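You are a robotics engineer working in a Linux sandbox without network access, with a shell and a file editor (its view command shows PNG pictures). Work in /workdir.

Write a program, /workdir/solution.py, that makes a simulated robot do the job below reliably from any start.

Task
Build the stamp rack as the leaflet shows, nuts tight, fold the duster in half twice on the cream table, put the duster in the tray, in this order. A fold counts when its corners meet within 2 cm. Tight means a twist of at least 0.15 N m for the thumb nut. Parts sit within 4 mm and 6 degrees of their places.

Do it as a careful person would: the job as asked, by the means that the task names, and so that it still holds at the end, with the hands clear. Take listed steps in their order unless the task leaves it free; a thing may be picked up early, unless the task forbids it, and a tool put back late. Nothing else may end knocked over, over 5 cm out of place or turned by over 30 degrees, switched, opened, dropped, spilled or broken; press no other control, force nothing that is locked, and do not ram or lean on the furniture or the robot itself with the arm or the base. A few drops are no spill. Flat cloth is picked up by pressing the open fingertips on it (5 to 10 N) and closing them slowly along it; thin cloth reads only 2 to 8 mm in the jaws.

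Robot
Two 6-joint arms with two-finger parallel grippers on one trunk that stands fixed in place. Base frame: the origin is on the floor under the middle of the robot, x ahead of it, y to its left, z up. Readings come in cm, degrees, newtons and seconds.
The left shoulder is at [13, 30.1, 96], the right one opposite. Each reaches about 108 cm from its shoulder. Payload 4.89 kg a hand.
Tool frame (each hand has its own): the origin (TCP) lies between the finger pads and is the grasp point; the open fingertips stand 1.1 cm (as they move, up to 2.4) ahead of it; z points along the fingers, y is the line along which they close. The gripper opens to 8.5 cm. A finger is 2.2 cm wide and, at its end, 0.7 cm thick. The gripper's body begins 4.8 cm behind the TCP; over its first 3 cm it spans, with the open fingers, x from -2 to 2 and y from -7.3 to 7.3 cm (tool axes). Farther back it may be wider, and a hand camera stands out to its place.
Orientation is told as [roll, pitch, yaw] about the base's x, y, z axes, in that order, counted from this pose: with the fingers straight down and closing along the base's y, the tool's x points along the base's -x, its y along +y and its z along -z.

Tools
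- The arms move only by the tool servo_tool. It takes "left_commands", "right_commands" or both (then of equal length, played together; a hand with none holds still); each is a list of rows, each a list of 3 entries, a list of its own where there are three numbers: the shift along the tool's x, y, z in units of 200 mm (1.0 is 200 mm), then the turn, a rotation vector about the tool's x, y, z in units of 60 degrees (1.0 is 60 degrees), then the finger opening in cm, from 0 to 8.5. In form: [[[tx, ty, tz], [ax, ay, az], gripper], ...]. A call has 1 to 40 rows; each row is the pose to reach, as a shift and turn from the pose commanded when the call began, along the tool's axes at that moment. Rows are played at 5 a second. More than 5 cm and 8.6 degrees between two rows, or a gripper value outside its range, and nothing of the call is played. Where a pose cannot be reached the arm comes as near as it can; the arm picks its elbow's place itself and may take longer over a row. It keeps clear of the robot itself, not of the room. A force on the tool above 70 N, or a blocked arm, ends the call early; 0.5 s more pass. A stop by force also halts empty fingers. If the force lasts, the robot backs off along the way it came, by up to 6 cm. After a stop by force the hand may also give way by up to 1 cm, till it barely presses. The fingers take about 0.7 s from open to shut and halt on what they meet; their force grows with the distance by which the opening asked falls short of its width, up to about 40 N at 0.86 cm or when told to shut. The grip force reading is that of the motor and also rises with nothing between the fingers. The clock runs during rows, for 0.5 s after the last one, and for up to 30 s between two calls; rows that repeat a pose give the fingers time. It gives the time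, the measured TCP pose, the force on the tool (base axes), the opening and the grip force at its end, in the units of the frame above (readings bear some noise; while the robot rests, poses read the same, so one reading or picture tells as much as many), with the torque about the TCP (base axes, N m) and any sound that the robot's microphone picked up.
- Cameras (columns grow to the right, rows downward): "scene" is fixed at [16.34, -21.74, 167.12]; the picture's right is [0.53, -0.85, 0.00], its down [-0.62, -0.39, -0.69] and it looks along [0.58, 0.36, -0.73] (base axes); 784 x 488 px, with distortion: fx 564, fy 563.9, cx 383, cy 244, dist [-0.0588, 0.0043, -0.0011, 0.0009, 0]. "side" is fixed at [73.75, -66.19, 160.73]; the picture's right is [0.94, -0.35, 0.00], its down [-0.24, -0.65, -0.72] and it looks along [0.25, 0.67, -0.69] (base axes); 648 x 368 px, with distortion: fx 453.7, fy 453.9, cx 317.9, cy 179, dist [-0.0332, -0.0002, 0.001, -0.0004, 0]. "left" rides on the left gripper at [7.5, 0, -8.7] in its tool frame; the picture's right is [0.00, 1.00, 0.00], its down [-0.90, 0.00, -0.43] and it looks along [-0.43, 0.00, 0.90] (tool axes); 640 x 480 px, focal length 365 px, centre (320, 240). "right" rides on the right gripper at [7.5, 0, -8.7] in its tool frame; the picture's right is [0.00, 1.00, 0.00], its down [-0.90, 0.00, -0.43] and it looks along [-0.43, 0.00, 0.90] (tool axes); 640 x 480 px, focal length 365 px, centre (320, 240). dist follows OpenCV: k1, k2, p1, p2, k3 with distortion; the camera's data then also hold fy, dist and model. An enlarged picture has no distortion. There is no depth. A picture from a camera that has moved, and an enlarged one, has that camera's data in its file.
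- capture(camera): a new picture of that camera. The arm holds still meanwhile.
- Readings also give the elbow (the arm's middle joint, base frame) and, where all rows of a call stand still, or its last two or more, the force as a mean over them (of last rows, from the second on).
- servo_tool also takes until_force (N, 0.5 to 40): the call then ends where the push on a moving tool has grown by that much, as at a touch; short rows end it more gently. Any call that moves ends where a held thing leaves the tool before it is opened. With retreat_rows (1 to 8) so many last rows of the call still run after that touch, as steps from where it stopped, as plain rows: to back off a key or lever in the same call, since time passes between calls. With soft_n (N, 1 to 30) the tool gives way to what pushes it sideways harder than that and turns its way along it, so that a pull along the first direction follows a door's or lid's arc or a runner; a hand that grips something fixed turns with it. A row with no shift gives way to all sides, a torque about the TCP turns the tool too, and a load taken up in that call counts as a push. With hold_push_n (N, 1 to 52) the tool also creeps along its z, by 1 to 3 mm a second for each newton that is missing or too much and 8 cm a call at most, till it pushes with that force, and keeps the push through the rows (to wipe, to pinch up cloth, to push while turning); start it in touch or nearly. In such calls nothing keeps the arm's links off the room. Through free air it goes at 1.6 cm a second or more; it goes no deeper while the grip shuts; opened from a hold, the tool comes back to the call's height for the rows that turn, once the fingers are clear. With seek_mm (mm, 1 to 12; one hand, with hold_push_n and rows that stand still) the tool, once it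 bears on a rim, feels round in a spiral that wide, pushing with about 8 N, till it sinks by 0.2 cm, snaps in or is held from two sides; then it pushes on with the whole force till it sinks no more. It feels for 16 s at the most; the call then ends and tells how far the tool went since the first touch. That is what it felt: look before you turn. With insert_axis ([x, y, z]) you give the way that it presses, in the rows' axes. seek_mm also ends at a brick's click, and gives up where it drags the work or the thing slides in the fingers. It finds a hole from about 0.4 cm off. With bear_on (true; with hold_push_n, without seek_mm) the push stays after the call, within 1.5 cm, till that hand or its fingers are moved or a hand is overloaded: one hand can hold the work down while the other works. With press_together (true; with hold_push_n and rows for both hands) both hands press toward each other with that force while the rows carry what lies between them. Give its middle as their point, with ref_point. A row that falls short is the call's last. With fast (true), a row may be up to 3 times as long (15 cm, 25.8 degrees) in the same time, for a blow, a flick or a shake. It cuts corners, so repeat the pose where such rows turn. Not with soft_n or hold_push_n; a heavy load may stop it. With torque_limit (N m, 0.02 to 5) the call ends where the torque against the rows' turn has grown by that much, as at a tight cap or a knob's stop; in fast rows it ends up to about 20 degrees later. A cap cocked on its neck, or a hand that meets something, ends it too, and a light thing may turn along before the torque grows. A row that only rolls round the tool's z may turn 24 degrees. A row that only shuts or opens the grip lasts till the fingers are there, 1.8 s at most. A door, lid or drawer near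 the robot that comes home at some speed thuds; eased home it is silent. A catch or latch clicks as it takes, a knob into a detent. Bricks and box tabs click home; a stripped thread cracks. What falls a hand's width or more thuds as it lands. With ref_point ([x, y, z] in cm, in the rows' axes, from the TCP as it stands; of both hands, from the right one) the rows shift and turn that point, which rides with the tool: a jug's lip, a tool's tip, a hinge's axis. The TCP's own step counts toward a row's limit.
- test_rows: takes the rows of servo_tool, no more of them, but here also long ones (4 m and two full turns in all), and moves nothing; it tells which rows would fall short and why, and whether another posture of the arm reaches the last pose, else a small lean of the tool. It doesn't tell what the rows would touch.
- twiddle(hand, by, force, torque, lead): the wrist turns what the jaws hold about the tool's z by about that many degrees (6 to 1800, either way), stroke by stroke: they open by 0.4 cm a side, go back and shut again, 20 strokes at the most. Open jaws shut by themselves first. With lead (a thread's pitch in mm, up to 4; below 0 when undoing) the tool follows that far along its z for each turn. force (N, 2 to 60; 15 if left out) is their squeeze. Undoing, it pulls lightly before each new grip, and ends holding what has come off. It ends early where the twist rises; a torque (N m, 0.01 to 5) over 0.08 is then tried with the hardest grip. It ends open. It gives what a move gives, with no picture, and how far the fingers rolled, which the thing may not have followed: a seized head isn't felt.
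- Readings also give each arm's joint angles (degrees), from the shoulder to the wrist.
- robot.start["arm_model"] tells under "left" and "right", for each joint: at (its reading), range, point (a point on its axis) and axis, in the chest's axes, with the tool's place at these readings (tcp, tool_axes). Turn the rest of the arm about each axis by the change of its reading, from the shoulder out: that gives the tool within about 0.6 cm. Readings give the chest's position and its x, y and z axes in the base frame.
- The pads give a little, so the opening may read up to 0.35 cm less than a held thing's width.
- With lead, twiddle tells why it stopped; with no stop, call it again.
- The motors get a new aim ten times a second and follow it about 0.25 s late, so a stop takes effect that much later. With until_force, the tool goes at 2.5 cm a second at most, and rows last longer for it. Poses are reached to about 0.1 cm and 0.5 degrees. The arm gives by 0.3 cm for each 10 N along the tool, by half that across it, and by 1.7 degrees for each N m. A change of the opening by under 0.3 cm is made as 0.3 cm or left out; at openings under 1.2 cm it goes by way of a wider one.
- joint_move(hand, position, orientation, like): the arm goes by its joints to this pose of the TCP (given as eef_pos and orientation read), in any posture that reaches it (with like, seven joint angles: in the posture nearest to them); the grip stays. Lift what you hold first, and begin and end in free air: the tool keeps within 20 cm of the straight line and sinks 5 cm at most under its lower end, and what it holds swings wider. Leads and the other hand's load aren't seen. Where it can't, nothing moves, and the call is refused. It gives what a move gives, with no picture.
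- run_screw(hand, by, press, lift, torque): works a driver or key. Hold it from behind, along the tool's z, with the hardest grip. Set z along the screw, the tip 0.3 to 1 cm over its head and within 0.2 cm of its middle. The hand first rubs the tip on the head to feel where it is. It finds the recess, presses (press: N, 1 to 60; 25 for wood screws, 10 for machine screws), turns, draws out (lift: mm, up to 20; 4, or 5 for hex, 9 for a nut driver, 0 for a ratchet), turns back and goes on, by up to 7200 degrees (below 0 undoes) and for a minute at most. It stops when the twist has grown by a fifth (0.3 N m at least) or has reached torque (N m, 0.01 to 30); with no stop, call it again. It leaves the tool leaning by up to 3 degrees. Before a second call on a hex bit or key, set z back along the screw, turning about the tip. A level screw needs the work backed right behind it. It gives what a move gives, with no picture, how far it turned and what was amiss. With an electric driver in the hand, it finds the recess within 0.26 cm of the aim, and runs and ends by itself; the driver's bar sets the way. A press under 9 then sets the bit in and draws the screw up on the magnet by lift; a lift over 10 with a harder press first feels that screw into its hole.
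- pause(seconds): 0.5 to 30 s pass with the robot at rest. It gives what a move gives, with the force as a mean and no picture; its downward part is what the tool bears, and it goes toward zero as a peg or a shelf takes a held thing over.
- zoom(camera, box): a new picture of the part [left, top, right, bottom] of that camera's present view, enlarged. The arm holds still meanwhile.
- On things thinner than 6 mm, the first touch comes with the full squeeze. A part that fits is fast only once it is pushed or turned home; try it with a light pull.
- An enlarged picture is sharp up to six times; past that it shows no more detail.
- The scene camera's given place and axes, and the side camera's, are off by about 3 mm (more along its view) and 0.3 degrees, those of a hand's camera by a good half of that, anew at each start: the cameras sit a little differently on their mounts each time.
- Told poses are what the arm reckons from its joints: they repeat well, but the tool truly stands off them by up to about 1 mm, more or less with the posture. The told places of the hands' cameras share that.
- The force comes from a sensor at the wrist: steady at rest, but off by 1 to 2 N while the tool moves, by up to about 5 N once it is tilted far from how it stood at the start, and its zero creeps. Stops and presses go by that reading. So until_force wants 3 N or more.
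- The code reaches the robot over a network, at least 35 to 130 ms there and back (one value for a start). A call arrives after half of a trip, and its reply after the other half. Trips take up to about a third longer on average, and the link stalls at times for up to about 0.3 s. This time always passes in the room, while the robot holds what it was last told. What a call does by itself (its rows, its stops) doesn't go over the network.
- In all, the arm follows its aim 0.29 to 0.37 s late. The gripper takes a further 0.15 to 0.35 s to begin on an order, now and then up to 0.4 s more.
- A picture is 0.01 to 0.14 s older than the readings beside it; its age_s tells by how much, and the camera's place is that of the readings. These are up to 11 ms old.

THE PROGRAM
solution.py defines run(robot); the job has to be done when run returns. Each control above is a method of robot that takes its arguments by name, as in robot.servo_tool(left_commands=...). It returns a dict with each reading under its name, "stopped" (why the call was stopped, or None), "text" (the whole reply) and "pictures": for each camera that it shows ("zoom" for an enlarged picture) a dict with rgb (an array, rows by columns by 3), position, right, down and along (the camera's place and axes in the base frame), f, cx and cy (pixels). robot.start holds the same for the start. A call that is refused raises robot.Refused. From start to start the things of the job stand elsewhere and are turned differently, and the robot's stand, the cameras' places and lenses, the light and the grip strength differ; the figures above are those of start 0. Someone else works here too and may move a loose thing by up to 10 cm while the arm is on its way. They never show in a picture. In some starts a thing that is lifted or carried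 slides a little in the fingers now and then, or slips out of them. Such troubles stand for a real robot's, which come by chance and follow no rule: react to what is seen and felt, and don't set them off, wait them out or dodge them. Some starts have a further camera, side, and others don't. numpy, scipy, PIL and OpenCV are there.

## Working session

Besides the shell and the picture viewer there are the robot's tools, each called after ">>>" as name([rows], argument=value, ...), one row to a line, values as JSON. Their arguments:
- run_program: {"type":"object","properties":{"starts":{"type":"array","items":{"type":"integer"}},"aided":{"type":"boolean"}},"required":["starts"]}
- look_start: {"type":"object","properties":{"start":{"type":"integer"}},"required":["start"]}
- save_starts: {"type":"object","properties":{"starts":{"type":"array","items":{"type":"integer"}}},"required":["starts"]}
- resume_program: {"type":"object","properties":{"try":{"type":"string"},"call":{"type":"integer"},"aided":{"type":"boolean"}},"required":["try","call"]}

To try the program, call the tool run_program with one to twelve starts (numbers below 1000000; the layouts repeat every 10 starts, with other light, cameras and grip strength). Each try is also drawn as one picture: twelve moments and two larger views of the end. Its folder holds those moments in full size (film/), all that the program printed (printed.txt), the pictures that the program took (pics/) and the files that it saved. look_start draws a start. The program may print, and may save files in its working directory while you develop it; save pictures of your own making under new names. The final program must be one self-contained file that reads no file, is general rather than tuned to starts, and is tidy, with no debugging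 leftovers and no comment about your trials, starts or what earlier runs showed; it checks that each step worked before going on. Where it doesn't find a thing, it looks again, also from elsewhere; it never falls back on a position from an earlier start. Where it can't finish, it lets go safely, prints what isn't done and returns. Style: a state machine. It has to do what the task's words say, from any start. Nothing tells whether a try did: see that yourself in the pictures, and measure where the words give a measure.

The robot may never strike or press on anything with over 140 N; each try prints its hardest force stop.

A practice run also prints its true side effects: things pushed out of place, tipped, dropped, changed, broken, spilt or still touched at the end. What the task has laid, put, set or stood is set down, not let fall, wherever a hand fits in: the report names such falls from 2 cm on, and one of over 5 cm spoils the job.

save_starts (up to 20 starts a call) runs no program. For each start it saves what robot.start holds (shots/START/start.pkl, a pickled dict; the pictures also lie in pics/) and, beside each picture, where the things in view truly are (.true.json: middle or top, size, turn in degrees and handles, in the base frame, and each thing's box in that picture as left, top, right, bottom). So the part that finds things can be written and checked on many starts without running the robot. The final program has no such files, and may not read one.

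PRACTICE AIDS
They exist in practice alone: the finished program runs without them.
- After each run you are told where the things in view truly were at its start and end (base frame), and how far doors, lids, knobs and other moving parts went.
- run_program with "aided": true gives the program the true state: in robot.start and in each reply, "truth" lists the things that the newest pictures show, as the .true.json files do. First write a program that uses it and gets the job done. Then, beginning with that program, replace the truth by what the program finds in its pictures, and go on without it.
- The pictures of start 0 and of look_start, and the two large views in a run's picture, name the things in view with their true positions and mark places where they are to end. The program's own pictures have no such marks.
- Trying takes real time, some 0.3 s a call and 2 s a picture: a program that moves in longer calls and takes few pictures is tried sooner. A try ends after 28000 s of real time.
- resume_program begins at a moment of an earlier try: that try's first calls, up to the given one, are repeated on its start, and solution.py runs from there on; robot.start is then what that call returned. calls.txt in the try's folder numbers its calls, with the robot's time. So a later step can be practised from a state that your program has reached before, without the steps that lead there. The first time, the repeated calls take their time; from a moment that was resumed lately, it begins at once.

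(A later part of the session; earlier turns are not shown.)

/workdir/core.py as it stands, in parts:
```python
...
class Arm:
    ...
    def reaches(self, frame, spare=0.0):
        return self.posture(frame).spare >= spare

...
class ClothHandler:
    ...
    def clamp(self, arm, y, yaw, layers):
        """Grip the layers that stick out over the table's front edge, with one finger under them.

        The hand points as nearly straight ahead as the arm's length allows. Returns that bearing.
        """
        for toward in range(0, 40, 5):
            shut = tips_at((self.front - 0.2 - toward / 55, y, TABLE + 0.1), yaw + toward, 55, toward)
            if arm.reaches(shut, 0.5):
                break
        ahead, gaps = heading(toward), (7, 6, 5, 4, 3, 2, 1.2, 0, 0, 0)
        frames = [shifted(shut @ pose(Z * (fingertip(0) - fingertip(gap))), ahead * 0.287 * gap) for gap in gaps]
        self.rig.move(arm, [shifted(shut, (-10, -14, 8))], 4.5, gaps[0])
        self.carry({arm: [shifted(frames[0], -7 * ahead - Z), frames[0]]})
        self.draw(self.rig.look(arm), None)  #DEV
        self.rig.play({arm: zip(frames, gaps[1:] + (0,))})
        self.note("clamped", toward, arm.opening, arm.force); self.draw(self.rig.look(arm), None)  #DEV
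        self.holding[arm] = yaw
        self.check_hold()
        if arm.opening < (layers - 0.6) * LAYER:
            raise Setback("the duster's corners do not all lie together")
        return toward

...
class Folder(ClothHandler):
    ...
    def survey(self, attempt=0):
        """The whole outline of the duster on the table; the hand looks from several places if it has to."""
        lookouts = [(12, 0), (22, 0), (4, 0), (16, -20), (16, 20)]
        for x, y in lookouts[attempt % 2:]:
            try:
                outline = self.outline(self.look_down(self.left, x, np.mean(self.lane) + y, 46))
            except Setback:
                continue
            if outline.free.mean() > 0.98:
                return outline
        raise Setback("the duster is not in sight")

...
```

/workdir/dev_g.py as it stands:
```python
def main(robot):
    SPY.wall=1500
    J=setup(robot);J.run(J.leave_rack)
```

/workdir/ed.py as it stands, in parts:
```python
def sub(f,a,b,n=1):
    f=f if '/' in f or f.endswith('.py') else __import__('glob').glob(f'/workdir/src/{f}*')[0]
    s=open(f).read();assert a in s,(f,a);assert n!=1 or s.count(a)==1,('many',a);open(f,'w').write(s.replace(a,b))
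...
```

```bash
cd /workdir && export PYTHONPATH=$PYTHONPATH:/workdir && cat > tmp/e.py <<'EOF'
from ed import *
sub('80','if arm.reaches(shut, 0.5):','if arm.reaches(shut, 1.5):')
sub('85','lookouts = [(12, 0), (22, 0), (4, 0), (16, -20), (16, 20)]','lookouts = [(18, 0), (26, 0), (8, 0), (18, -20), (18, 20)]')
EOF
python3 tmp/e.py && python3 build.py dev_log.py dev_c.py dev_g.py && python3 tmp/fake.py 2>&1 | uniq -c | grep -v 'flip\|tray' | head -80; cat src/30_vision.py | head -120
```

```text
      1 layout 0
      1 layout 1
      1 layout 2
      1 layout 3
      1 layout 4
      1 layout 5
      1 layout 6
      1 layout 7
      1 layout 8
      1 unreach right [53.69 16.51 77.18]
      1 unreach right [52.35 16.51 77.18]
      1 unreach right [51.35 16.51 78.18]
      1 unreach right [50.35 16.51 79.18]
      1 unreach right [49.35 16.51 80.18]
      1 unreach right [48.35 16.51 81.18]
      1 unreach right [48.35 16.51 84.78]
      1 unreach right [48.35 16.51 88.39]
      1 unreach right [48.35 16.51 92.  ]
      1 layout 9
# ---------------------------------------------------------------- pictures

# Hue, saturation and brightness relative to the table's white, each as
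# (zero below, full from, full to, zero above).
ANY = (-999, -998, 998, 999)
COLOURS = {
    "table": (ANY, (-2, -1, 0.10, 0.16), (0.55, 0.68, 8, 9)),
    "walnut": ((-28, -10, 24, 30), (0.06, 0.12, 0.62, 0.8), (0.04, 0.1, 0.7, 0.85)),
    "oak": ((19, 24, 35, 39), (0.17, 0.25, 0.6, 0.72), (0.18, 0.3, 0.95, 1.15)),
    "beech": ((19, 24, 36, 40), (0.15, 0.23, 0.58, 0.7), (0.25, 0.42, 8, 9)),
    "brass": ((34, 39, 60, 68), (0.3, 0.48, 8, 9), (0.12, 0.22, 8, 9)),
    "bronze": ((14, 22, 60, 68), (0.68, 0.8, 8, 9), (0.04, 0.08, 8, 9)),
    "sheen": ((38, 44, 75, 95), (0.06, 0.12, 8, 9), (1.08, 1.2, 8, 9)),
    "glare": (ANY, ANY, (1.25, 1.35, 8, 9)),
    "black": (ANY, (-2, -1, 0.26, 0.42), (-2, -1, 0.36, 0.52)),
    "purple": ((244, 254, 280, 295), (0.1, 0.25, 8, 9), (0.15, 0.3, 8, 9)),
    "blue": ((205, 215, 238, 248), (0.28, 0.42, 8, 9), (0.15, 0.26, 8, 9)),
    "green": ((120, 135, 165, 180), (0.25, 0.38, 8, 9), (0.1, 0.18, 8, 9)),
    "red": ((-25, -14, 7, 12), (0.3, 0.42, 8, 9), (0.18, 0.3, 8, 9)),
}
SHINY = ("brass", "purple")


def table_white(rgb, guess=None):
    """The table's colour in a picture; the guess where too little of it shows."""
    pixels = rgb[::4, ::4].reshape(-1, 3).astype(float) + 1
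    relative = pixels if guess is None else pixels / guess
    plain = 1 - relative.min(1) / relative.max(1) < (0.3 if guess is None else 0.09)
    pixels = pixels[plain & (pixels.mean(1) > 105) & (pixels.min(1) < 250)]
    if len(pixels) < 1500:
        return np.full(3, 180.0) if guess is None else guess
    return np.median(pixels[pixels.sum(1) >= np.percentile(pixels.sum(1), 60)], axis=0)


def pick_pixels(image, pixels):
    """The image's values at sub-pixel places of any array shape; zero outside."""
    flat = np.clip(pixels, -9, 9999).astype(np.float32).reshape(-1, 2)
    padded = np.pad(flat, ((0, -len(flat) % 512 + 512), (0, 0))).reshape(-1, 512, 2)
    values = cv2.remap(image, padded, None, cv2.INTER_LINEAR).reshape(-1, *image.shape[2:])
    return values[:len(flat)].reshape(pixels.shape[:-1] + image.shape[2:])


class View:
    """A picture of a hand's camera, with the geometry to measure in it."""

    def __init__(self, picture, tool, opening, camera_shift, white):
        self.rgb = np.ascontiguousarray(picture["rgb"])
        self.tool, self.opening = tool, opening
        self.eye = apply(tool, CAMERA + camera_shift)
        self.axes = np.array([picture["right"], picture["down"], picture["along"]], float)
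        self.focal = float(picture["f"])
        self.centre = np.array([picture["cx"], picture["cy"]]) - 0.5
        self.white = table_white(self.rgb, white)
        self.maps = {}

    @cached_property
    def image(self):
        return cv2.GaussianBlur((self.rgb / self.white).astype(np.float32), (0, 0), 0.8)

    @cached_property
    def clear(self):
        """One where the picture shows the room, zero where the hand is in the way."""
        mask = np.ones(self.rgb.shape[:2], np.uint8)
        for k, (low, high) in enumerate(hand_boxes(round(self.opening, 2))[:11]):
            margin = 0.06 if k < 4 else 0.1
            corners = self.project(apply(self.tool, box_corners(low - margin, high + margin)))
            cv2.fillConvexPoly(mask, cv2.convexHull(corners.round().astype(np.int32)), 0)
        return cv2.erode(mask, np.ones((5, 5), np.uint8), borderValue=0)

    def project(self, points):
        local = (np.asarray(points, float) - self.eye) @ self.axes.T
        return local[..., :2] * self.focal / np.maximum(local[..., 2:], 0.5) + self.centre

    def scale(self, points):
        """Pixels to the cm at the points."""
        return self.focal / np.maximum((points - self.eye) @ self.axes[2], 0.5)

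    def rays(self, pixels):
        return (np.asarray(pixels, float) - self.centre) / self.focal @ self.axes[:2] + self.axes[2]

    def onto(self, pixels, z):
        """Where the rays through the pixels meet a level plane."""
        rays = self.rays(pixels)
        return self.eye + rays * (z - self.eye[2]) / np.minimum(rays[..., 2:], -0.02)

    def shows(self, points):
        return pick_pixels(self.clear, self.project(points)) > 0

    def likeness(self, colour):
        """For each pixel, from 0 to 1, how well it has the named colour."""
        if colour not in self.maps:
            hsv = cv2.cvtColor(self.image, cv2.COLOR_RGB2HSV)
            hsv[..., 0] = (hsv[..., 0] + 50) % 360 - 50
            result = np.ones(hsv.shape[:2], np.float32)
            for channel, (a, b, c, d) in zip(cv2.split(hsv), COLOURS[colour]):
                result *= np.clip(np.minimum((channel - a) / (b - a), (d - channel) / (d - c)), 0, 1)
            if colour == "brass":
                result = np.maximum.reduce([result, *map(self.likeness, ("bronze", "sheen", "glare"))])
            if colour in SHINY:
                result = np.maximum(result, binary_fill_holes(result > 0.4))
            self.maps[colour] = result
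        return self.maps[colour]

    def colour_at(self, colour, points):
        return pick_pixels(self.likeness(colour), self.project(points))


def lettering(view, band):
    """For each upright line of points round a coloured body, the share of it that thin pale strokes cover."""
    pale = pick_pixels(view.image, view.project(band)).min(-1)
    ground = grey_opening(pale, size=(11, 11), mode=("wrap", "nearest"))
    return (pale > 1.5 * ground + 0.03)[:, 10:-10].mean(1)


def hidden_by(parts, points, eye, grow=-0.12):
    """Which points are behind any of the parts, seen from the eye."""
    hidden = np.zeros(len(points), bool)
    if len(points):
        middle = points.mean(0)
        spread = norm(points - middle).max()
```

>>> run_program(starts=[100,101,102,103,104,105,106,107,108,109], aided=true)

```text
start 100: the program ran to its end; ended at 536 s after 315 calls; force stops 0; side effects: duster on the floor; picture: runs/038_start100/film.png
truly, at the start (base frame, cm): stamp rack base middle [90.7, 48.0, 75.1], turned -90.0 degrees; small ink pad middle [90.5, 68.0, 74.8], turned -90.0 degrees; rack post middle [81.5, 69.0, 80.0], turned -90.0 degrees; rack post middle [81.5, 51.0, 80.0], turned -90.0 degrees; slotted bar middle [67.5, 60.0, 76.9], turned -90.0 degrees; round stamp middle [80.5, 60.0, 78.5], turned -90.0 degrees; round stamp middle [73.7, 43.9, 76.9], turned -76.0 degrees; round stamp middle [80.5, 64.6, 78.5], turned -90.0 degrees; thumb nut middle [83.6, 73.4, 74.7], turned -115.0 degrees; thumb nut middle [62.2, 51.2, 74.7], turned -169.0 degrees; stamp knob middle [87.6, 62.7, 75.1], turned -34.0 degrees; stamp knob middle [74.0, 60.0, 76.7], turned 90.0 degrees; stamp knob middle [76.1, 52.8, 76.7], turned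 -120.0 degrees; duster middle [82.4, 24.0, 75.9], its own corners [[76.5, 17.2, 74.1], [73.1, 26.1, 75.0], [86.7, 27.1, 74.1], [90.4, 15.4, 74.1]], 32% lying open; cream table top [98.5, 29.0, 74.0], turned -90.0 degrees; duster tray top [82.2, -10.0, 74.4], turned -65.0 degrees
truly, at the end (base frame, cm): stamp rack base middle [90.7, 48.0, 75.1], turned -90.0 degrees; small ink pad middle [90.5, 68.0, 74.8], turned -90.0 degrees; rack post middle [81.5, 69.0, 80.0], turned -90.0 degrees; rack post middle [81.5, 51.0, 80.0], turned -90.0 degrees; slotted bar middle [67.5, 60.0, 76.9], turned -90.0 degrees; round stamp middle [80.5, 60.0, 78.5], turned -90.0 degrees; round stamp middle [66.7, 84.0, 76.9], turned -78.0 degrees; round stamp middle [80.5, 64.6, 78.5], turned -90.0 degrees; thumb nut middle [83.6, 73.4, 74.7], turned -115.0 degrees; thumb nut middle [62.2, 51.2, 74.7], turned -169.0 degrees; stamp knob middle [87.6, 62.7, 75.1], turned -34.0 degrees; stamp knob middle [74.0, 60.0, 76.7], turned 90.0 degrees; stamp knob middle [76.1, 52.8, 76.7], turned -120.0 degrees; duster middle [59.1, 26.6, 1.7], its own corners [[66.7, 30.6, 0.1], [54.5, 27.4, 0.1], [60.6, 32.2, 0.1], [69.3, 28.1, 0.5]], 20% lying open; cream table top [98.5, 29.0, 74.0], turned -90.0 degrees; duster tray top [82.2, -10.0, 74.4], turned -65.0 degrees
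[254 444s] >> inspect_duster: the duster is not in sight
[263 458s] >> inspect_duster: the duster is not in sight
[274 474s] >> inspect_duster: the duster is not in sight
[283 487s] >> inspect_duster: the duster is not in sight
[294 503s] >> inspect_duster: the duster is not in sight
[303 517s] >> inspect_duster: the duster is not in sight
[314 533s] >> inspect_duster: the duster is not in sight
[315 536s] >> Not done: fold the duster twice, put the duster in the tray.
[315 536s] >> END real 974 pics 123

start 101: the program ran to its end; ended at 668 s after 382 calls; force stops 0; side effects: duster on the floor; picture: runs/038_start101/film.png
truly, at the start (base frame, cm): stamp rack base middle [95.4, 47.2, 75.1], turned -90.0 degrees; small ink pad middle [97.6, 65.9, 74.8], turned -70.0 degrees; rack post middle [86.5, 64.0, 80.0], turned -90.0 degrees; rack post middle [86.5, 46.0, 80.0], turned -90.0 degrees; slotted bar middle [72.5, 55.0, 76.9], turned -90.0 degrees; round stamp middle [85.5, 55.0, 78.5], turned -90.0 degrees; round stamp middle [78.8, 63.8, 78.5], turned 44.0 degrees; round stamp middle [85.5, 59.6, 78.5], turned -90.0 degrees; thumb nut middle [74.1, 39.8, 74.7], turned 69.0 degrees; thumb nut middle [85.4, 39.1, 74.7], turned -44.0 degrees; stamp knob middle [97.0, 71.2, 75.1], turned 21.0 degrees; stamp knob middle [79.0, 55.0, 76.7], turned 90.0 degrees; stamp knob middle [65.2, 52.0, 75.1], turned -142.0 degrees; duster middle [83.2, 11.2, 75.8], its own corners [[77.2, 2.0, 74.1], [75.5, 13.2, 75.9], [88.6, 15.6, 74.1], [93.4, 7.1, 74.4]], 29% lying open; cream table top [103.5, 24.0, 74.0], turned -90.0 degrees; duster tray top [81.7, -15.4, 74.4], turned -84.0 degrees
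truly, at the end (base frame, cm): stamp rack base middle [95.4, 47.2, 75.1], turned -90.0 degrees; small ink pad middle [97.6, 65.9, 74.8], turned -70.0 degrees; rack post middle [86.5, 64.0, 80.0], turned -90.0 degrees; rack post middle [86.5, 46.0, 80.0], turned -90.0 degrees; slotted bar middle [72.5, 55.0, 76.9], turned -90.0 degrees; round stamp middle [85.5, 55.0, 78.5], turned -90.0 degrees; round stamp middle [78.8, 63.8, 78.5], turned 44.0 degrees; round stamp middle [85.5, 59.6, 78.5], turned -90.0 degrees; thumb nut middle [71.4, 79.0, 74.7], turned -14.0 degrees; thumb nut middle [75.0, 78.8, 74.7], turned -137.0 degrees; stamp knob middle [97.0, 71.2, 75.1], turned 21.0 degrees; stamp knob middle [79.0, 55.0, 76.7], turned 90.0 degrees; duster middle [62.3, 19.8, 1.3], its own corners [[67.8, 25.2, 1.7], [62.4, 31.8, 0.1], [65.2, 28.0, 0.1], [62.2, 9.9, 0.1]], 30% lying open; cream table top [103.5, 24.0, 74.0], turned -90.0 degrees; duster tray top [81.7, -15.4, 74.4], turned -84.0 degrees; stamp parts board middle [79.5, 55.0, 75.3], turned -90.0 degrees
[321 581s] >> inspect_duster: the duster is not in sight
[330 594s] >> inspect_duster: the duster is not in sight
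[341 609s] >> inspect_duster: the duster is not in sight
[350 622s] >> inspect_duster: the duster is not in sight
[361 637s] >> inspect_duster: the duster is not in sight
[370 650s] >> inspect_duster: the duster is not in sight
[381 665s] >> inspect_duster: the duster is not in sight
[382 668s] >> Not done: fold the duster twice, put the duster in the tray.
[382 668s] >> END real 1359 pics 137

start 102: the program ran to its end; ended at 264 s after 123 calls; force stops 0; side effects: none; picture: runs/038_start102/film.png
truly, at the start (base frame, cm): stamp rack base middle [94.9, 41.6, 75.1], turned -91.0 degrees; small ink pad middle [89.6, 62.4, 74.8], turned -101.0 degrees; rack post middle [81.5, 64.0, 80.0], turned -90.0 degrees; rack post middle [81.5, 46.0, 80.0], turned -90.0 degrees; slotted bar middle [67.5, 55.0, 76.9], turned -90.0 degrees; round stamp middle [80.5, 55.0, 78.5], turned -90.0 degrees; round stamp middle [86.8, 53.0, 75.4], turned -180.0 degrees; round stamp middle [80.5, 59.6, 78.5], turned -90.0 degrees; thumb nut middle [71.3, 68.7, 75.2], turned 179.0 degrees; thumb nut middle [88.4, 72.0, 74.7], turned -73.0 degrees; stamp knob middle [76.8, 43.4, 76.7], turned 3.0 degrees; stamp knob middle [74.0, 55.0, 76.7], turned 90.0 degrees; stamp knob middle [60.2, 53.9, 75.1], turned 81.0 degrees; duster middle [86.0, 9.7, 76.0], its own corners [[78.9, 2.6, 74.1], [79.4, 14.1, 76.5], [92.1, 12.5, 74.1], [92.6, 1.4, 74.2]], 29% lying open; cream table top [98.5, 24.0, 74.0], turned -90.0 degrees; duster tray top [77.7, -13.9, 74.4], turned -51.0 degrees
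truly, at the end (base frame, cm): stamp rack base middle [94.9, 41.6, 75.1], turned -91.0 degrees; small ink pad middle [89.6, 62.4, 74.8], turned -101.0 degrees; rack post middle [81.5, 64.0, 80.0], turned -90.0 degrees; rack post middle [81.5, 46.0, 80.0], turned -90.0 degrees; slotted bar middle [67.5, 55.0, 76.9], turned -90.0 degrees; round stamp middle [80.5, 55.0, 78.5], turned -90.0 degrees; round stamp middle [86.8, 53.0, 75.4], turned -180.0 degrees; round stamp middle [80.5, 59.6, 78.5], turned -90.0 degrees; thumb nut middle [71.3, 68.7, 75.2], turned 179.0 degrees; thumb nut middle [88.4, 72.0, 74.7], turned -73.0 degrees; stamp knob middle [76.8, 43.4, 76.7], turned 3.0 degrees; stamp knob middle [74.0, 55.0, 76.7], turned 90.0 degrees; stamp knob middle [60.2, 53.9, 75.1], turned 81.0 degrees; duster middle [75.4, -18.8, 75.3], its own corners [[75.6, -28.1, 77.6], [74.1, -28.4, 76.7], [77.0, -26.5, 74.5], [75.1, -27.8, 77.9]], 26% lying open; cream table top [98.5, 24.0, 74.0], turned -90.0 degrees; duster tray top [77.7, -13.9, 74.4], turned -51.0 degrees
[17 17s] >> view 0 243 19.1x16.5 [11.1 11.8 13.  13.8 16.5 18.5]
[76 159s] >> view 24 845 35.5x24.9 [24.1 24.8 35.  35.5 42.6 43.2]
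[92 197s] >> strip 408 36.0x12.1 [ 0.9  1.1 35.1 35.4 35.6 35.9]
[106 228s] >> packet 204 17.9x12.3 [0.8 0.9 2.5 2.7 2.9 3. ]
[122 261s] >> tray 213 18.3x13.1 [0.7 1.7 1.8 3.8 4.1 4.1]
[123 264s] >> The job is done.
[123 264s] >> END real 699 pics 39

start 103: the program ran to its end; ended at 508 s after 311 calls; force stops 0; side effects: duster on the floor; picture: runs/038_start103/film.png
truly, at the start (base frame, cm): stamp rack base middle [98.6, 39.3, 75.1], turned -97.0 degrees; small ink pad middle [95.9, 57.0, 74.8], turned -95.0 degrees; rack post middle [86.5, 59.0, 80.0], turned -90.0 degrees; rack post middle [86.5, 41.0, 80.0], turned -90.0 degrees; slotted bar middle [72.5, 50.0, 76.9], turned -90.0 degrees; round stamp middle [85.5, 50.0, 78.5], turned -90.0 degrees; round stamp middle [75.9, 35.8, 76.9], turned -66.0 degrees; round stamp middle [85.5, 54.6, 78.5], turned -90.0 degrees; thumb nut middle [88.6, 34.5, 74.7], turned 10.0 degrees; thumb nut middle [79.2, 63.9, 75.2], turned -6.0 degrees; stamp knob middle [82.5, 31.0, 75.1], turned 129.0 degrees; stamp knob middle [79.0, 50.0, 76.7], turned 90.0 degrees; stamp knob middle [94.5, 63.5, 75.1], turned 15.0 degrees; duster middle [92.5, 12.8, 75.7], its own corners [[87.4, 2.7, 74.1], [84.5, 14.2, 76.2], [95.0, 18.3, 74.1], [104.7, 8.1, 74.5]], 36% lying open; cream table top [103.5, 19.0, 74.0], turned -90.0 degrees; duster tray top [85.1, -16.9, 74.4], turned -79.0 degrees
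truly, at the end (base frame, cm): stamp rack base middle [98.6, 39.3, 75.1], turned -97.0 degrees; small ink pad middle [95.9, 57.0, 74.8], turned -95.0 degrees; rack post middle [86.5, 59.0, 80.0], turned -90.0 degrees; rack post middle [86.5, 41.0, 80.0], turned -90.0 degrees; slotted bar middle [72.5, 50.0, 76.9], turned -90.0 degrees; round stamp middle [85.5, 50.0, 78.5], turned -90.0 degrees; round stamp middle [71.6, 74.0, 76.9], turned -154.0 degrees; round stamp middle [85.5, 54.6, 78.5], turned -90.0 degrees; thumb nut middle [75.6, 74.1, 74.7], turned -72.0 degrees; thumb nut middle [79.2, 63.9, 75.2], turned -6.0 degrees; stamp knob middle [79.8, 74.5, 75.1], turned 126.0 degrees; stamp knob middle [79.0, 50.0, 76.7], turned 90.0 degrees; stamp knob middle [94.5, 63.5, 75.1], turned 15.0 degrees; duster middle [63.0, 13.7, 1.7], its own corners [[63.2, 20.4, 0.1], [56.0, 23.7, 0.1], [60.2, 22.5, 0.1], [62.6, 3.4, 0.2]], 25% lying open; cream table top [103.5, 19.0, 74.0], turned -90.0 degrees; duster tray top [85.1, -16.9, 74.4], turned -79.0 degrees
[250 424s] >> inspect_duster: the duster is not in sight
[259 437s] >> inspect_duster: the duster is not in sight
[270 451s] >> inspect_duster: the duster is not in sight
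[279 464s] >> inspect_duster: the duster is not in sight
[290 478s] >> inspect_duster: the duster is not in sight
[299 491s] >> inspect_duster: the duster is not in sight
[310 505s] >> inspect_duster: the duster is not in sight
[311 508s] >> Not done: fold the duster twice, put the duster in the tray.
[311 508s] >> END real 922 pics 119

start 104: the program ran to its end; ended at 563 s after 337 calls; force stops 0; side effects: duster on the floor; picture: runs/038_start104/film.png
truly, at the start (base frame, cm): stamp rack base middle [95.8, 41.4, 75.1], turned -93.0 degrees; small ink pad middle [98.2, 61.9, 74.8], turned -83.0 degrees; rack post middle [86.5, 59.0, 80.0], turned -90.0 degrees; rack post middle [86.5, 41.0, 80.0], turned -90.0 degrees; slotted bar middle [72.5, 50.0, 76.9], turned -90.0 degrees; round stamp middle [85.5, 50.0, 78.5], turned -90.0 degrees; round stamp middle [99.4, 65.4, 76.4], turned 156.0 degrees; round stamp middle [85.5, 54.6, 78.5], turned -90.0 degrees; thumb nut middle [82.4, 41.0, 76.3], turned 107.0 degrees; thumb nut middle [64.9, 44.5, 74.7], turned -92.0 degrees; stamp knob middle [87.4, 36.5, 75.1], turned -120.0 degrees; stamp knob middle [79.0, 50.0, 76.7], turned 90.0 degrees; stamp knob middle [72.8, 29.5, 75.2], turned -137.0 degrees; duster middle [86.4, 9.7, 75.6], its own corners [[81.6, 0.6, 74.1], [77.9, 10.7, 74.1], [91.4, 14.9, 74.1], [97.9, 7.7, 74.4]], 33% lying open; cream table top [103.5, 19.0, 74.0], turned -90.0 degrees; duster tray top [86.6, -19.5, 74.4], turned -107.0 degrees
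truly, at the end (base frame, cm): stamp rack base middle [95.8, 41.4, 75.1], turned -93.0 degrees; small ink pad middle [98.2, 61.9, 74.8], turned -83.0 degrees; rack post middle [86.5, 59.0, 80.0], turned -90.0 degrees; rack post middle [86.5, 41.0, 80.0], turned -90.0 degrees; slotted bar middle [72.5, 50.0, 76.9], turned -90.0 degrees; round stamp middle [85.5, 50.0, 78.5], turned -90.0 degrees; round stamp middle [99.4, 65.4, 76.4], turned 156.0 degrees; round stamp middle [85.5, 54.6, 78.5], turned -90.0 degrees; thumb nut middle [82.4, 41.0, 76.3], turned 107.0 degrees; thumb nut middle [64.9, 44.5, 74.7], turned -92.0 degrees; stamp knob middle [71.5, 73.3, 75.1], turned 150.0 degrees; stamp knob middle [79.0, 50.0, 76.7], turned 90.0 degrees; stamp knob middle [85.7, 23.1, 75.1], turned 109.0 degrees; duster middle [63.1, 15.8, 1.8], its own corners [[63.7, 16.9, 0.3], [65.1, 27.8, 0.4], [64.0, 28.5, 0.1], [65.3, 16.9, 0.3]], 23% lying open; cream table top [103.5, 19.0, 74.0], turned -90.0 degrees; duster tray top [86.6, -19.5, 74.4], turned -107.0 degrees
[276 478s] >> inspect_duster: the duster is not in sight
[285 491s] >> inspect_duster: the duster is not in sight
[296 505s] >> inspect_duster: the duster is not in sight
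[305 518s] >> inspect_duster: the duster is not in sight
[316 533s] >> inspect_duster: the duster is not in sight
[325 546s] >> inspect_duster: the duster is not in sight
[336 560s] >> inspect_duster: the duster is not in sight
[337 563s] >> Not done: fold the duster twice, put the duster in the tray.
[337 563s] >> END real 1057 pics 125

start 105: the program ran to its end; ended at 559 s after 326 calls; force stops 0; side effects: duster on the floor; picture: runs/038_start105/film.png
truly, at the start (base frame, cm): stamp rack base middle [91.3, 39.4, 75.1], turned -89.0 degrees; small ink pad middle [92.0, 58.9, 74.8], turned -76.0 degrees; rack post middle [81.5, 59.0, 80.0], turned -90.0 degrees; rack post middle [81.5, 41.0, 80.0], turned -90.0 degrees; slotted bar middle [67.5, 50.0, 76.9], turned -90.0 degrees; round stamp middle [80.5, 50.0, 78.5], turned -90.0 degrees; round stamp middle [85.2, 36.6, 75.6], turned -54.0 degrees; round stamp middle [80.5, 54.6, 78.5], turned -90.0 degrees; thumb nut middle [73.3, 64.3, 74.7], turned 36.0 degrees; thumb nut middle [95.7, 61.8, 74.7], turned -127.0 degrees; stamp knob middle [74.6, 31.4, 75.1], turned 179.0 degrees; stamp knob middle [74.0, 50.0, 76.7], turned 90.0 degrees; stamp knob middle [90.6, 52.9, 75.1], turned 164.0 degrees; duster middle [81.3, 7.0, 75.7], its own corners [[70.6, 1.3, 74.1], [73.6, 13.3, 75.0], [87.1, 8.0, 74.1], [81.7, -0.1, 76.6]], 34% lying open; cream table top [98.5, 19.0, 74.0], turned -90.0 degrees; duster tray top [78.1, -20.2, 74.4], turned -84.0 degrees
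truly, at the end (base frame, cm): stamp rack base middle [92.2, 39.6, 75.1], turned -88.0 degrees; small ink pad middle [92.0, 58.9, 74.8], turned -76.0 degrees; rack post middle [81.5, 59.0, 80.0], turned -90.0 degrees; rack post middle [81.5, 41.0, 80.0], turned -90.0 degrees; slotted bar middle [67.5, 50.0, 76.9], turned -90.0 degrees; round stamp middle [80.5, 50.0, 78.5], turned -90.0 degrees; round stamp middle [86.2, 37.0, 75.6], turned -43.0 degrees; round stamp middle [80.5, 54.6, 78.5], turned -90.0 degrees; thumb nut middle [73.3, 64.3, 74.7], turned 36.0 degrees; thumb nut middle [95.7, 61.8, 74.7], turned -127.0 degrees; stamp knob middle [70.0, 72.6, 75.2], turned -178.0 degrees; stamp knob middle [74.0, 50.0, 76.7], turned 90.0 degrees; stamp knob middle [90.6, 52.9, 75.1], turned 164.0 degrees; duster middle [59.2, 18.8, 1.7], its own corners [[61.3, 4.2, 0.2], [59.6, 25.6, 0.3], [70.7, 28.8, 0.7], [60.1, 27.4, 0.1]], 28% lying open; cream table top [98.5, 19.0, 74.0], turned -90.0 degrees; duster tray top [78.1, -20.2, 74.4], turned -84.0 degrees
[265 469s] >> inspect_duster: the duster is not in sight
[274 483s] >> inspect_duster: the duster is not in sight
[285 498s] >> inspect_duster: the duster is not in sight
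[294 512s] >> inspect_duster: the duster is not in sight
[305 527s] >> inspect_duster: the duster is not in sight
[314 540s] >> inspect_duster: the duster is not in sight
[325 556s] >> inspect_duster: the duster is not in sight
[326 559s] >> Not done: fold the duster twice, put the duster in the tray.
[326 559s] >> END real 1033 pics 124

start 106: the program ran to its end; ended at 584 s after 286 calls; force stops 0; side effects: duster is still touched; picture: runs/038_start106/film.png
truly, at the start (base frame, cm): stamp rack base middle [92.4, 40.3, 75.1], turned -77.0 degrees; small ink pad middle [91.9, 64.6, 74.8], turned -65.0 degrees; rack post middle [81.5, 64.0, 80.0], turned -90.0 degrees; rack post middle [81.5, 46.0, 80.0], turned -90.0 degrees; slotted bar middle [67.5, 55.0, 76.9], turned -90.0 degrees; round stamp middle [80.5, 55.0, 78.5], turned -90.0 degrees; round stamp middle [69.5, 72.3, 76.9], turned 36.0 degrees; round stamp middle [80.5, 59.6, 78.5], turned -90.0 degrees; thumb nut middle [75.0, 64.5, 76.3], turned 90.0 degrees; thumb nut middle [77.7, 35.4, 74.7], turned -25.0 degrees; stamp knob middle [76.5, 72.7, 75.1], turned 9.0 degrees; stamp knob middle [74.0, 55.0, 76.7], turned 90.0 degrees; stamp knob middle [90.6, 69.9, 75.2], turned -154.0 degrees; duster middle [83.9, 16.8, 75.8], its own corners [[79.1, 6.1, 74.1], [74.8, 15.1, 74.7], [89.9, 22.8, 74.1], [93.0, 15.7, 74.1]], 31% lying open; cream table top [98.5, 24.0, 74.0], turned -90.0 degrees; duster tray top [78.1, -15.0, 74.4], turned -103.0 degrees
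truly, at the end (base frame, cm): stamp rack base middle [92.4, 40.3, 75.1], turned -77.0 degrees; small ink pad middle [91.9, 64.6, 74.8], turned -65.0 degrees; rack post middle [81.5, 64.0, 80.0], turned -90.0 degrees; rack post middle [81.5, 46.1, 80.0], turned -90.0 degrees; slotted bar middle [67.5, 55.0, 76.9], turned -90.0 degrees; round stamp middle [80.5, 55.0, 78.5], turned -90.0 degrees; round stamp middle [69.5, 72.3, 76.9], turned 36.0 degrees; round stamp middle [80.5, 59.6, 78.5], turned -90.0 degrees; thumb nut middle [75.0, 64.5, 76.3], turned 90.0 degrees; thumb nut middle [66.8, 79.2, 74.7], turned -23.0 degrees; stamp knob middle [76.5, 72.7, 75.1], turned 9.0 degrees; stamp knob middle [74.0, 55.0, 76.7], turned 90.0 degrees; stamp knob middle [90.6, 69.9, 75.2], turned -154.0 degrees; duster middle [73.0, 20.0, 74.2], its own corners [[64.2, 4.4, 74.1], [63.9, 35.2, 75.0], [81.2, 36.1, 76.9], [80.8, 3.8, 76.6]], 83% lying open; cream table top [98.5, 24.0, 74.0], turned -90.0 degrees; duster tray top [78.1, -15.0, 74.4], turned -103.0 degrees
[111 223s] >> packet 201 19.4x12.0 [0.8 2.1 5.6 5.8 6.6 6.6]
[111 223s] >> fold_twice: the folded duster is out of shape (19.4 by 12.0 cm)
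[116 231s] >> view 0 199 19.5x12.0 [0.8 2.1 5.6 5.8 6.6 6.6]
[195 391s] >> find_long_edge: the doubled duster does not show its two free corners
[201 406s] >> view 0 226 24.1x15.1 [ 3.2  4.5 18.  18.5 22.1 22.4]
[260 532s] >> view 21 727 35.4x21.3 [15.8 19.1 33.2 35.4 37.5 39.3]
[280 572s] >> view 22 741 35.7x21.4 [19.7 19.9 32.4 34.9 38.9 39.2]
[286 584s] >> LIMIT
[286 584s] >> END real 1507 pics 80

start 107: the program ran to its end; ended at 566 s after 266 calls; force stops 0; side effects: duster is still touched; picture: runs/038_start107/film.png
truly, at the start (base frame, cm): stamp rack base middle [91.1, 51.8, 75.1], turned -93.0 degrees; small ink pad middle [90.8, 69.1, 74.8], turned -94.0 degrees; rack post middle [81.5, 69.0, 80.0], turned -90.0 degrees; rack post middle [81.5, 51.0, 80.0], turned -90.0 degrees; slotted bar middle [67.5, 60.0, 76.9], turned -90.0 degrees; round stamp middle [80.5, 60.0, 78.5], turned -90.0 degrees; round stamp middle [61.3, 59.9, 76.9], turned 66.0 degrees; round stamp middle [80.5, 64.6, 78.5], turned -90.0 degrees; thumb nut middle [93.1, 76.1, 74.7], turned 141.0 degrees; thumb nut middle [82.5, 54.9, 76.3], turned 74.0 degrees; stamp knob middle [78.8, 43.3, 75.1], turned 36.0 degrees; stamp knob middle [74.0, 60.0, 76.7], turned 90.0 degrees; stamp knob middle [77.8, 77.2, 75.1], turned -104.0 degrees; duster middle [85.2, 24.9, 75.8], its own corners [[79.4, 17.8, 74.1], [76.5, 26.5, 74.6], [91.5, 30.0, 74.1], [90.5, 14.0, 74.1]], 33% lying open; cream table top [98.5, 29.0, 74.0], turned -90.0 degrees; duster tray top [80.0, -9.5, 74.4], turned -87.0 degrees
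truly, at the end (base frame, cm): stamp rack base middle [91.1, 51.8, 75.1], turned -93.0 degrees; small ink pad middle [90.8, 69.1, 74.8], turned -94.0 degrees; rack post middle [81.5, 69.0, 80.0], turned -90.0 degrees; rack post middle [81.5, 51.0, 80.0], turned -90.0 degrees; slotted bar middle [67.5, 60.0, 76.9], turned -90.0 degrees; round stamp middle [80.5, 60.0, 78.5], turned -90.0 degrees; round stamp middle [61.3, 59.9, 76.9], turned 66.0 degrees; round stamp middle [80.5, 64.6, 78.5], turned -90.0 degrees; thumb nut middle [93.1, 76.1, 74.7], turned 141.0 degrees; thumb nut middle [82.5, 54.9, 76.3], turned 74.0 degrees; stamp knob middle [66.6, 84.0, 75.1], turned 33.0 degrees; stamp knob middle [74.0, 60.0, 76.7], turned 90.0 degrees; stamp knob middle [77.8, 77.2, 75.1], turned -104.0 degrees; duster middle [74.6, 24.7, 98.3], its own corners [[73.5, 8.7, 108.2], [73.5, 42.5, 106.3], [73.5, 43.5, 90.1], [79.4, 9.5, 86.2]], 16% lying open; cream table top [98.5, 29.0, 74.0], turned -90.0 degrees; duster tray top [77.0, 5.1, 74.4], turned -94.0 degrees
[22 31s] >> view 0 261 20.4x17.4 [ 9.2 11.7 15.4 16.  17.2 18.8]
[82 168s] >> view 24 834 35.5x24.7 [22.1 24.6 35.1 35.2 42.  42.4]
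[98 210s] >> strip 378 35.5x11.3 [ 1.1  2.6 34.8 35.  35.6 35.8]
[98 210s] >> fold_once: the folded duster is out of shape (35.5 by 11.3 cm)
[106 227s] >> view 0 295 29.1x16.6 [ 1.4  1.8 28.1 28.2 29.4 29.4]
[266 566s] >> LIMIT
[266 566s] >> END real 1509 pics 74

start 108: the program ran to its end; ended at 496 s after 301 calls; force stops 0; side effects: duster on the floor; picture: runs/038_start108/film.png
truly, at the start (base frame, cm): stamp rack base middle [94.6, 53.1, 75.1], turned -90.0 degrees; small ink pad middle [90.1, 70.1, 74.8], turned -88.0 degrees; rack post middle [81.5, 74.0, 80.0], turned -90.0 degrees; rack post middle [81.5, 56.0, 80.0], turned -90.0 degrees; slotted bar middle [67.5, 65.0, 76.9], turned -90.0 degrees; round stamp middle [80.5, 65.0, 78.5], turned -90.0 degrees; round stamp middle [76.0, 50.6, 76.9], turned -86.0 degrees; round stamp middle [80.5, 69.6, 78.5], turned -90.0 degrees; thumb nut middle [91.9, 79.8, 74.7], turned -64.0 degrees; thumb nut middle [60.9, 66.4, 74.7], turned 48.0 degrees; stamp knob middle [68.1, 79.3, 75.1], turned 76.0 degrees; stamp knob middle [74.0, 65.0, 76.7], turned 90.0 degrees; stamp knob middle [84.4, 82.6, 75.1], turned -4.0 degrees; duster middle [78.7, 22.1, 76.0], its own corners [[72.4, 17.9, 74.1], [71.4, 27.4, 75.8], [83.4, 24.0, 74.1], [86.2, 13.7, 74.1]], 31% lying open; cream table top [98.5, 34.0, 74.0], turned -90.0 degrees; duster tray top [76.2, -5.1, 74.4], turned -70.0 degrees
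truly, at the end (base frame, cm): stamp rack base middle [94.6, 53.1, 75.1], turned -90.0 degrees; small ink pad middle [90.1, 70.1, 74.8], turned -88.0 degrees; rack post middle [81.5, 74.0, 80.0], turned -90.0 degrees; rack post middle [81.5, 56.0, 80.0], turned -90.0 degrees; slotted bar middle [67.5, 65.0, 76.9], turned -90.0 degrees; round stamp middle [80.5, 65.0, 78.5], turned -90.0 degrees; round stamp middle [66.6, 89.2, 76.9], turned -175.0 degrees; round stamp middle [80.5, 69.6, 78.5], turned -90.0 degrees; thumb nut middle [91.9, 79.8, 74.7], turned -64.0 degrees; thumb nut middle [60.9, 66.4, 74.7], turned 48.0 degrees; stamp knob middle [68.1, 79.3, 75.1], turned 76.0 degrees; stamp knob middle [74.0, 65.0, 76.7], turned 90.0 degrees; stamp knob middle [84.4, 82.6, 75.1], turned -4.0 degrees; duster middle [58.1, 29.4, 1.6], its own corners [[58.2, 34.4, 0.1], [55.3, 40.6, 1.1], [55.2, 39.9, 0.1], [56.3, 20.8, 0.1]], 24% lying open; cream table top [98.5, 34.0, 74.0], turned -90.0 degrees; duster tray top [76.3, -5.2, 74.4], turned -70.0 degrees
[240 406s] >> inspect_duster: the duster is not in sight
[249 420s] >> inspect_duster: the duster is not in sight
[260 435s] >> inspect_duster: the duster is not in sight
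[269 449s] >> inspect_duster: the duster is not in sight
[280 464s] >> inspect_duster: the duster is not in sight
[289 478s] >> inspect_duster: the duster is not in sight
[300 493s] >> inspect_duster: the duster is not in sight
[301 496s] >> Not done: fold the duster twice, put the duster in the tray.
[301 496s] >> END real 858 pics 119

start 109: the program ran to its end; ended at 618 s after 293 calls; force stops 0; side effects: duster is still touched; picture: runs/038_start109/film.png
truly, at the start (base frame, cm): stamp rack base middle [93.0, 42.6, 75.1], turned -104.0 degrees; small ink pad middle [90.2, 64.2, 74.8], turned -74.0 degrees; rack post middle [81.5, 64.0, 80.0], turned -90.0 degrees; rack post middle [81.5, 46.0, 80.0], turned -90.0 degrees; slotted bar middle [67.5, 55.0, 76.9], turned -90.0 degrees; round stamp middle [80.5, 55.0, 78.5], turned -90.0 degrees; round stamp middle [74.0, 39.4, 76.9], turned 53.0 degrees; round stamp middle [80.5, 59.6, 78.5], turned -90.0 degrees; thumb nut middle [77.6, 65.6, 76.3], turned 49.0 degrees; thumb nut middle [88.7, 73.3, 74.7], turned 46.0 degrees; stamp knob middle [81.2, 37.2, 75.1], turned 55.0 degrees; stamp knob middle [74.0, 55.0, 76.7], turned 90.0 degrees; stamp knob middle [99.5, 67.4, 75.1], turned -52.0 degrees; duster middle [86.3, 14.2, 75.4], its own corners [[81.3, 7.6, 74.1], [78.2, 16.0, 76.4], [91.8, 19.6, 74.1], [96.5, 11.1, 74.1]], 32% lying open; cream table top [98.5, 24.0, 74.0], turned -90.0 degrees; duster tray top [81.6, -14.4, 74.4], turned -73.0 degrees
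truly, at the end (base frame, cm): stamp rack base middle [93.0, 42.6, 75.1], turned -104.0 degrees; small ink pad middle [90.2, 64.2, 74.8], turned -74.0 degrees; rack post middle [81.5, 64.0, 80.0], turned -90.0 degrees; rack post middle [81.5, 46.0, 80.0], turned -90.0 degrees; slotted bar middle [67.5, 55.0, 76.9], turned -90.0 degrees; round stamp middle [80.5, 55.0, 78.5], turned -90.0 degrees; round stamp middle [66.4, 79.1, 76.9], turned -33.0 degrees; round stamp middle [80.5, 59.6, 78.5], turned -90.0 degrees; thumb nut middle [77.6, 65.6, 76.3], turned 49.0 degrees; thumb nut middle [88.7, 73.3, 74.7], turned 46.0 degrees; stamp knob middle [70.4, 79.1, 75.1], turned 57.0 degrees; stamp knob middle [74.0, 55.0, 76.7], turned 90.0 degrees; stamp knob middle [99.5, 67.4, 75.1], turned -52.0 degrees; duster middle [71.0, 13.8, 89.1], its own corners [[70.2, 10.4, 97.3], [70.0, 16.7, 74.4], [73.7, 17.9, 74.3], [71.5, 10.8, 97.1]], 9% lying open; cream table top [98.5, 24.0, 74.0], turned -90.0 degrees; duster tray top [81.6, -14.4, 74.4], turned -73.0 degrees
[27 46s] >> view 0 264 20.3x18.2 [ 9.2  9.7 14.3 15.6 15.9 19.1]
[73 145s] >> spread: the duster is not in the fingers
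[81 164s] >> view 0 373 31.2x19.1 [ 8.4 15.8 16.2 16.8 20.  32.5]
[222 470s] >> view 24 837 36.1x24.8 [23.  24.5 34.6 35.5 41.9 42.8]
[238 510s] >> strip 391 36.3x12.1 [ 1.3  1.6 35.1 35.1 35.3 35.3]
[238 510s] >> fold_once: the folded duster is out of shape (36.3 by 12.1 cm)
[246 526s] >> view 0 324 29.6x16.1 [ 1.8  3.9 28.1 28.8 28.9 29.8]
[293 618s] >> LIMIT
[293 618s] >> END real 1504 pics 81
```

```bash
cd /workdir; for s in 0 1 2 3 4 5 6 7 8 9; do echo "--- 10$s"; grep -E '>>|clamped|!!' runs/038_start10$s/log.txt | grep -v 'not in sight' | cut -c1-150 | head -24; done
```

```text
--- 100
[22 30s] >> view 0 267 20.7x17.5 [ 9.6 12.3 13.7 14.  14.2 20.4]
[95 193s] >> view 24 836 35.6x24.6 [24.  24.2 33.7 35.7 41.8 42.7]
[111 229s] >> strip 380 36.4x11.9 [ 1.9  3.5 34.5 35.  35.5 36.1]
[111 229s] >> fold_once: the folded duster is out of shape (36.4 by 11.9 cm)
[315 536s] >> Not done: fold the duster twice, put the duster in the tray.
[315 536s] >> END real 974 pics 123
--- 101
[27 46s] >> view 0 237 19.1x17.4 [ 9.8 11.5 13.4 17.  17.7 19. ]
[108 215s] >> find_long_edge: the doubled duster does not show its two free corners
[114 230s] >> view 0 211 17.8x15.7 [ 6.9 11.7 12.5 13.8 14.7 16.3]
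[171 349s] >> view 24 848 35.7x25.0 [24.1 24.4 33.9 35.8 41.5 43.2]
[187 389s] >> strip 356 36.2x11.2 [ 1.   1.8 34.8 34.9 35.3 35.5]
[187 389s] >> fold_once: the folded duster is out of shape (36.2 by 11.2 cm)
[382 668s] >> Not done: fold the duster twice, put the duster in the tray.
[382 668s] >> END real 1359 pics 137
--- 102
[17 17s] >> view 0 243 19.1x16.5 [11.1 11.8 13.  13.8 16.5 18.5]
[76 159s] >> view 24 845 35.5x24.9 [24.1 24.8 35.  35.5 42.6 43.2]
[92 197s] >> strip 408 36.0x12.1 [ 0.9  1.1 35.1 35.4 35.6 35.9]
[96 207s] clamped 0 0.29 [1.6 1.  4.6]
[106 228s] >> packet 204 17.9x12.3 [0.8 0.9 2.5 2.7 2.9 3. ]
[112 242s] clamped 0 0.72 [-3.1  1.3  8.6]
[122 261s] >> tray 213 18.3x13.1 [0.7 1.7 1.8 3.8 4.1 4.1]
[123 264s] >> The job is done.
[123 264s] >> END real 699 pics 39
--- 103
[32 57s] >> view 0 286 21.3x19.1 [11.5 12.  14.1 17.4 18.1 21.2]
[91 186s] >> view 24 835 35.7x24.6 [24.  24.8 34.8 35.6 42.5 43.2]
[107 226s] >> strip 359 35.9x11.4 [ 0.5  1.4 35.3 35.4 35.4 35.5]
[107 226s] >> fold_once: the folded duster is out of shape (35.9 by 11.4 cm)
[311 508s] >> Not done: fold the duster twice, put the duster in the tray.
[311 508s] >> END real 922 pics 119
--- 104
[19 28s] !! stopped in row 3 (left hand): the held thing left the tool; the commanded pose is now the measured one
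[27 43s] >> view 0 268 20.7x18.9 [ 9.7 10.8 14.1 17.3 17.8 20.2]
[126 251s] >> view 22 764 35.8x24.7 [17.3 24.3 35.1 35.7 39.4 42.3]
[142 290s] >> strip 396 36.5x11.7 [ 1.1  3.3 34.6 35.6 35.6 36.6]
[142 290s] >> fold_once: the folded duster is out of shape (36.5 by 11.7 cm)
[337 563s] >> Not done: fold the duster twice, put the duster in the tray.
[337 563s] >> END real 1057 pics 125
--- 105
[14 16s] !! stopped in row 3 (left hand): the held thing left the tool; the commanded pose is now the measured one
[27 45s] >> view 0 270 19.8x18.9 [10.1 11.5 12.4 14.5 15.7 17.8]
[86 171s] >> view 23 745 35.4x22.2 [20.  21.3 30.9 35.4 38.1 39.9]
[106 212s] >> view 24 847 35.6x24.5 [24.5 24.6 34.9 35.3 42.5 43. ]
[122 258s] >> strip 354 36.1x11.1 [ 0.5  0.6 34.5 34.6 35.  35.1]
[122 258s] >> fold_once: the folded duster is out of shape (36.1 by 11.1 cm)
[326 559s] >> Not done: fold the duster twice, put the duster in the tray.
[326 559s] >> END real 1033 pics 124
--- 106
[22 32s] >> view 0 264 21.5x18.3 [ 7.7 10.  16.9 17.  18.2 19.9]
[81 156s] >> view 24 834 35.5x24.5 [22.7 24.2 34.5 35.5 41.9 42.4]
[97 193s] >> strip 401 35.7x12.1 [ 1.4  2.1 35.2 35.2 35.3 35.3]
[101 202s] clamped 0 0.40 [ 7.6 -0.5  1.9]
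[111 223s] >> packet 201 19.4x12.0 [0.8 2.1 5.6 5.8 6.6 6.6]
[111 223s] >> fold_twice: the folded duster is out of shape (19.4 by 12.0 cm)
[116 231s] >> view 0 199 19.5x12.0 [0.8 2.1 5.6 5.8 6.6 6.6]
[195 391s] >> find_long_edge: the doubled duster does not show its two free corners
[201 406s] >> view 0 226 24.1x15.1 [ 3.2  4.5 18.  18.5 22.1 22.4]
[260 532s] >> view 21 727 35.4x21.3 [15.8 19.1 33.2 35.4 37.5 39.3]
[280 572s] >> view 22 741 35.7x21.4 [19.7 19.9 32.4 34.9 38.9 39.2]
[286 584s] >> LIMIT
[286 584s] >> END real 1507 pics 80
--- 107
[22 31s] >> view 0 261 20.4x17.4 [ 9.2 11.7 15.4 16.  17.2 18.8]
[82 168s] >> view 24 834 35.5x24.7 [22.1 24.6 35.1 35.2 42.  42.4]
[98 210s] >> strip 378 35.5x11.3 [ 1.1  2.6 34.8 35.  35.6 35.8]
[98 210s] >> fold_once: the folded duster is out of shape (35.5 by 11.3 cm)
[106 227s] >> view 0 295 29.1x16.6 [ 1.4  1.8 28.1 28.2 29.4 29.4]
[266 566s] >> LIMIT
[266 566s] >> END real 1509 pics 74
--- 108
[22 31s] >> view 0 260 18.6x18.2 [ 9.7 10.7 12.6 12.6 14.4 20.2]
[81 152s] >> view 24 829 35.4x24.6 [23.8 24.9 34.8 35.6 42.5 43.1]
[97 193s] >> strip 393 35.7x11.9 [ 0.4  0.4 35.3 35.4 35.5 35.6]
[97 193s] >> fold_once: the folded duster is out of shape (35.7 by 11.9 cm)
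[301 496s] >> Not done: fold the duster twice, put the duster in the tray.
[301 496s] >> END real 858 pics 119
--- 109
[27 46s] >> view 0 264 20.3x18.2 [ 9.2  9.7 14.3 15.6 15.9 19.1]
[73 145s] >> spread: the duster is not in the fingers
[81 164s] >> view 0 373 31.2x19.1 [ 8.4 15.8 16.2 16.8 20.  32.5]
[222 470s] >> view 24 837 36.1x24.8 [23.  24.5 34.6 35.5 41.9 42.8]
[238 510s] >> strip 391 36.3x12.1 [ 1.3  1.6 35.1 35.1 35.3 35.3]
[238 510s] >> fold_once: the folded duster is out of shape (36.3 by 12.1 cm)
[246 526s] >> view 0 324 29.6x16.1 [ 1.8  3.9 28.1 28.8 28.9 29.8]
[293 618s] >> LIMIT
[293 618s] >> END real 1504 pics 81
```

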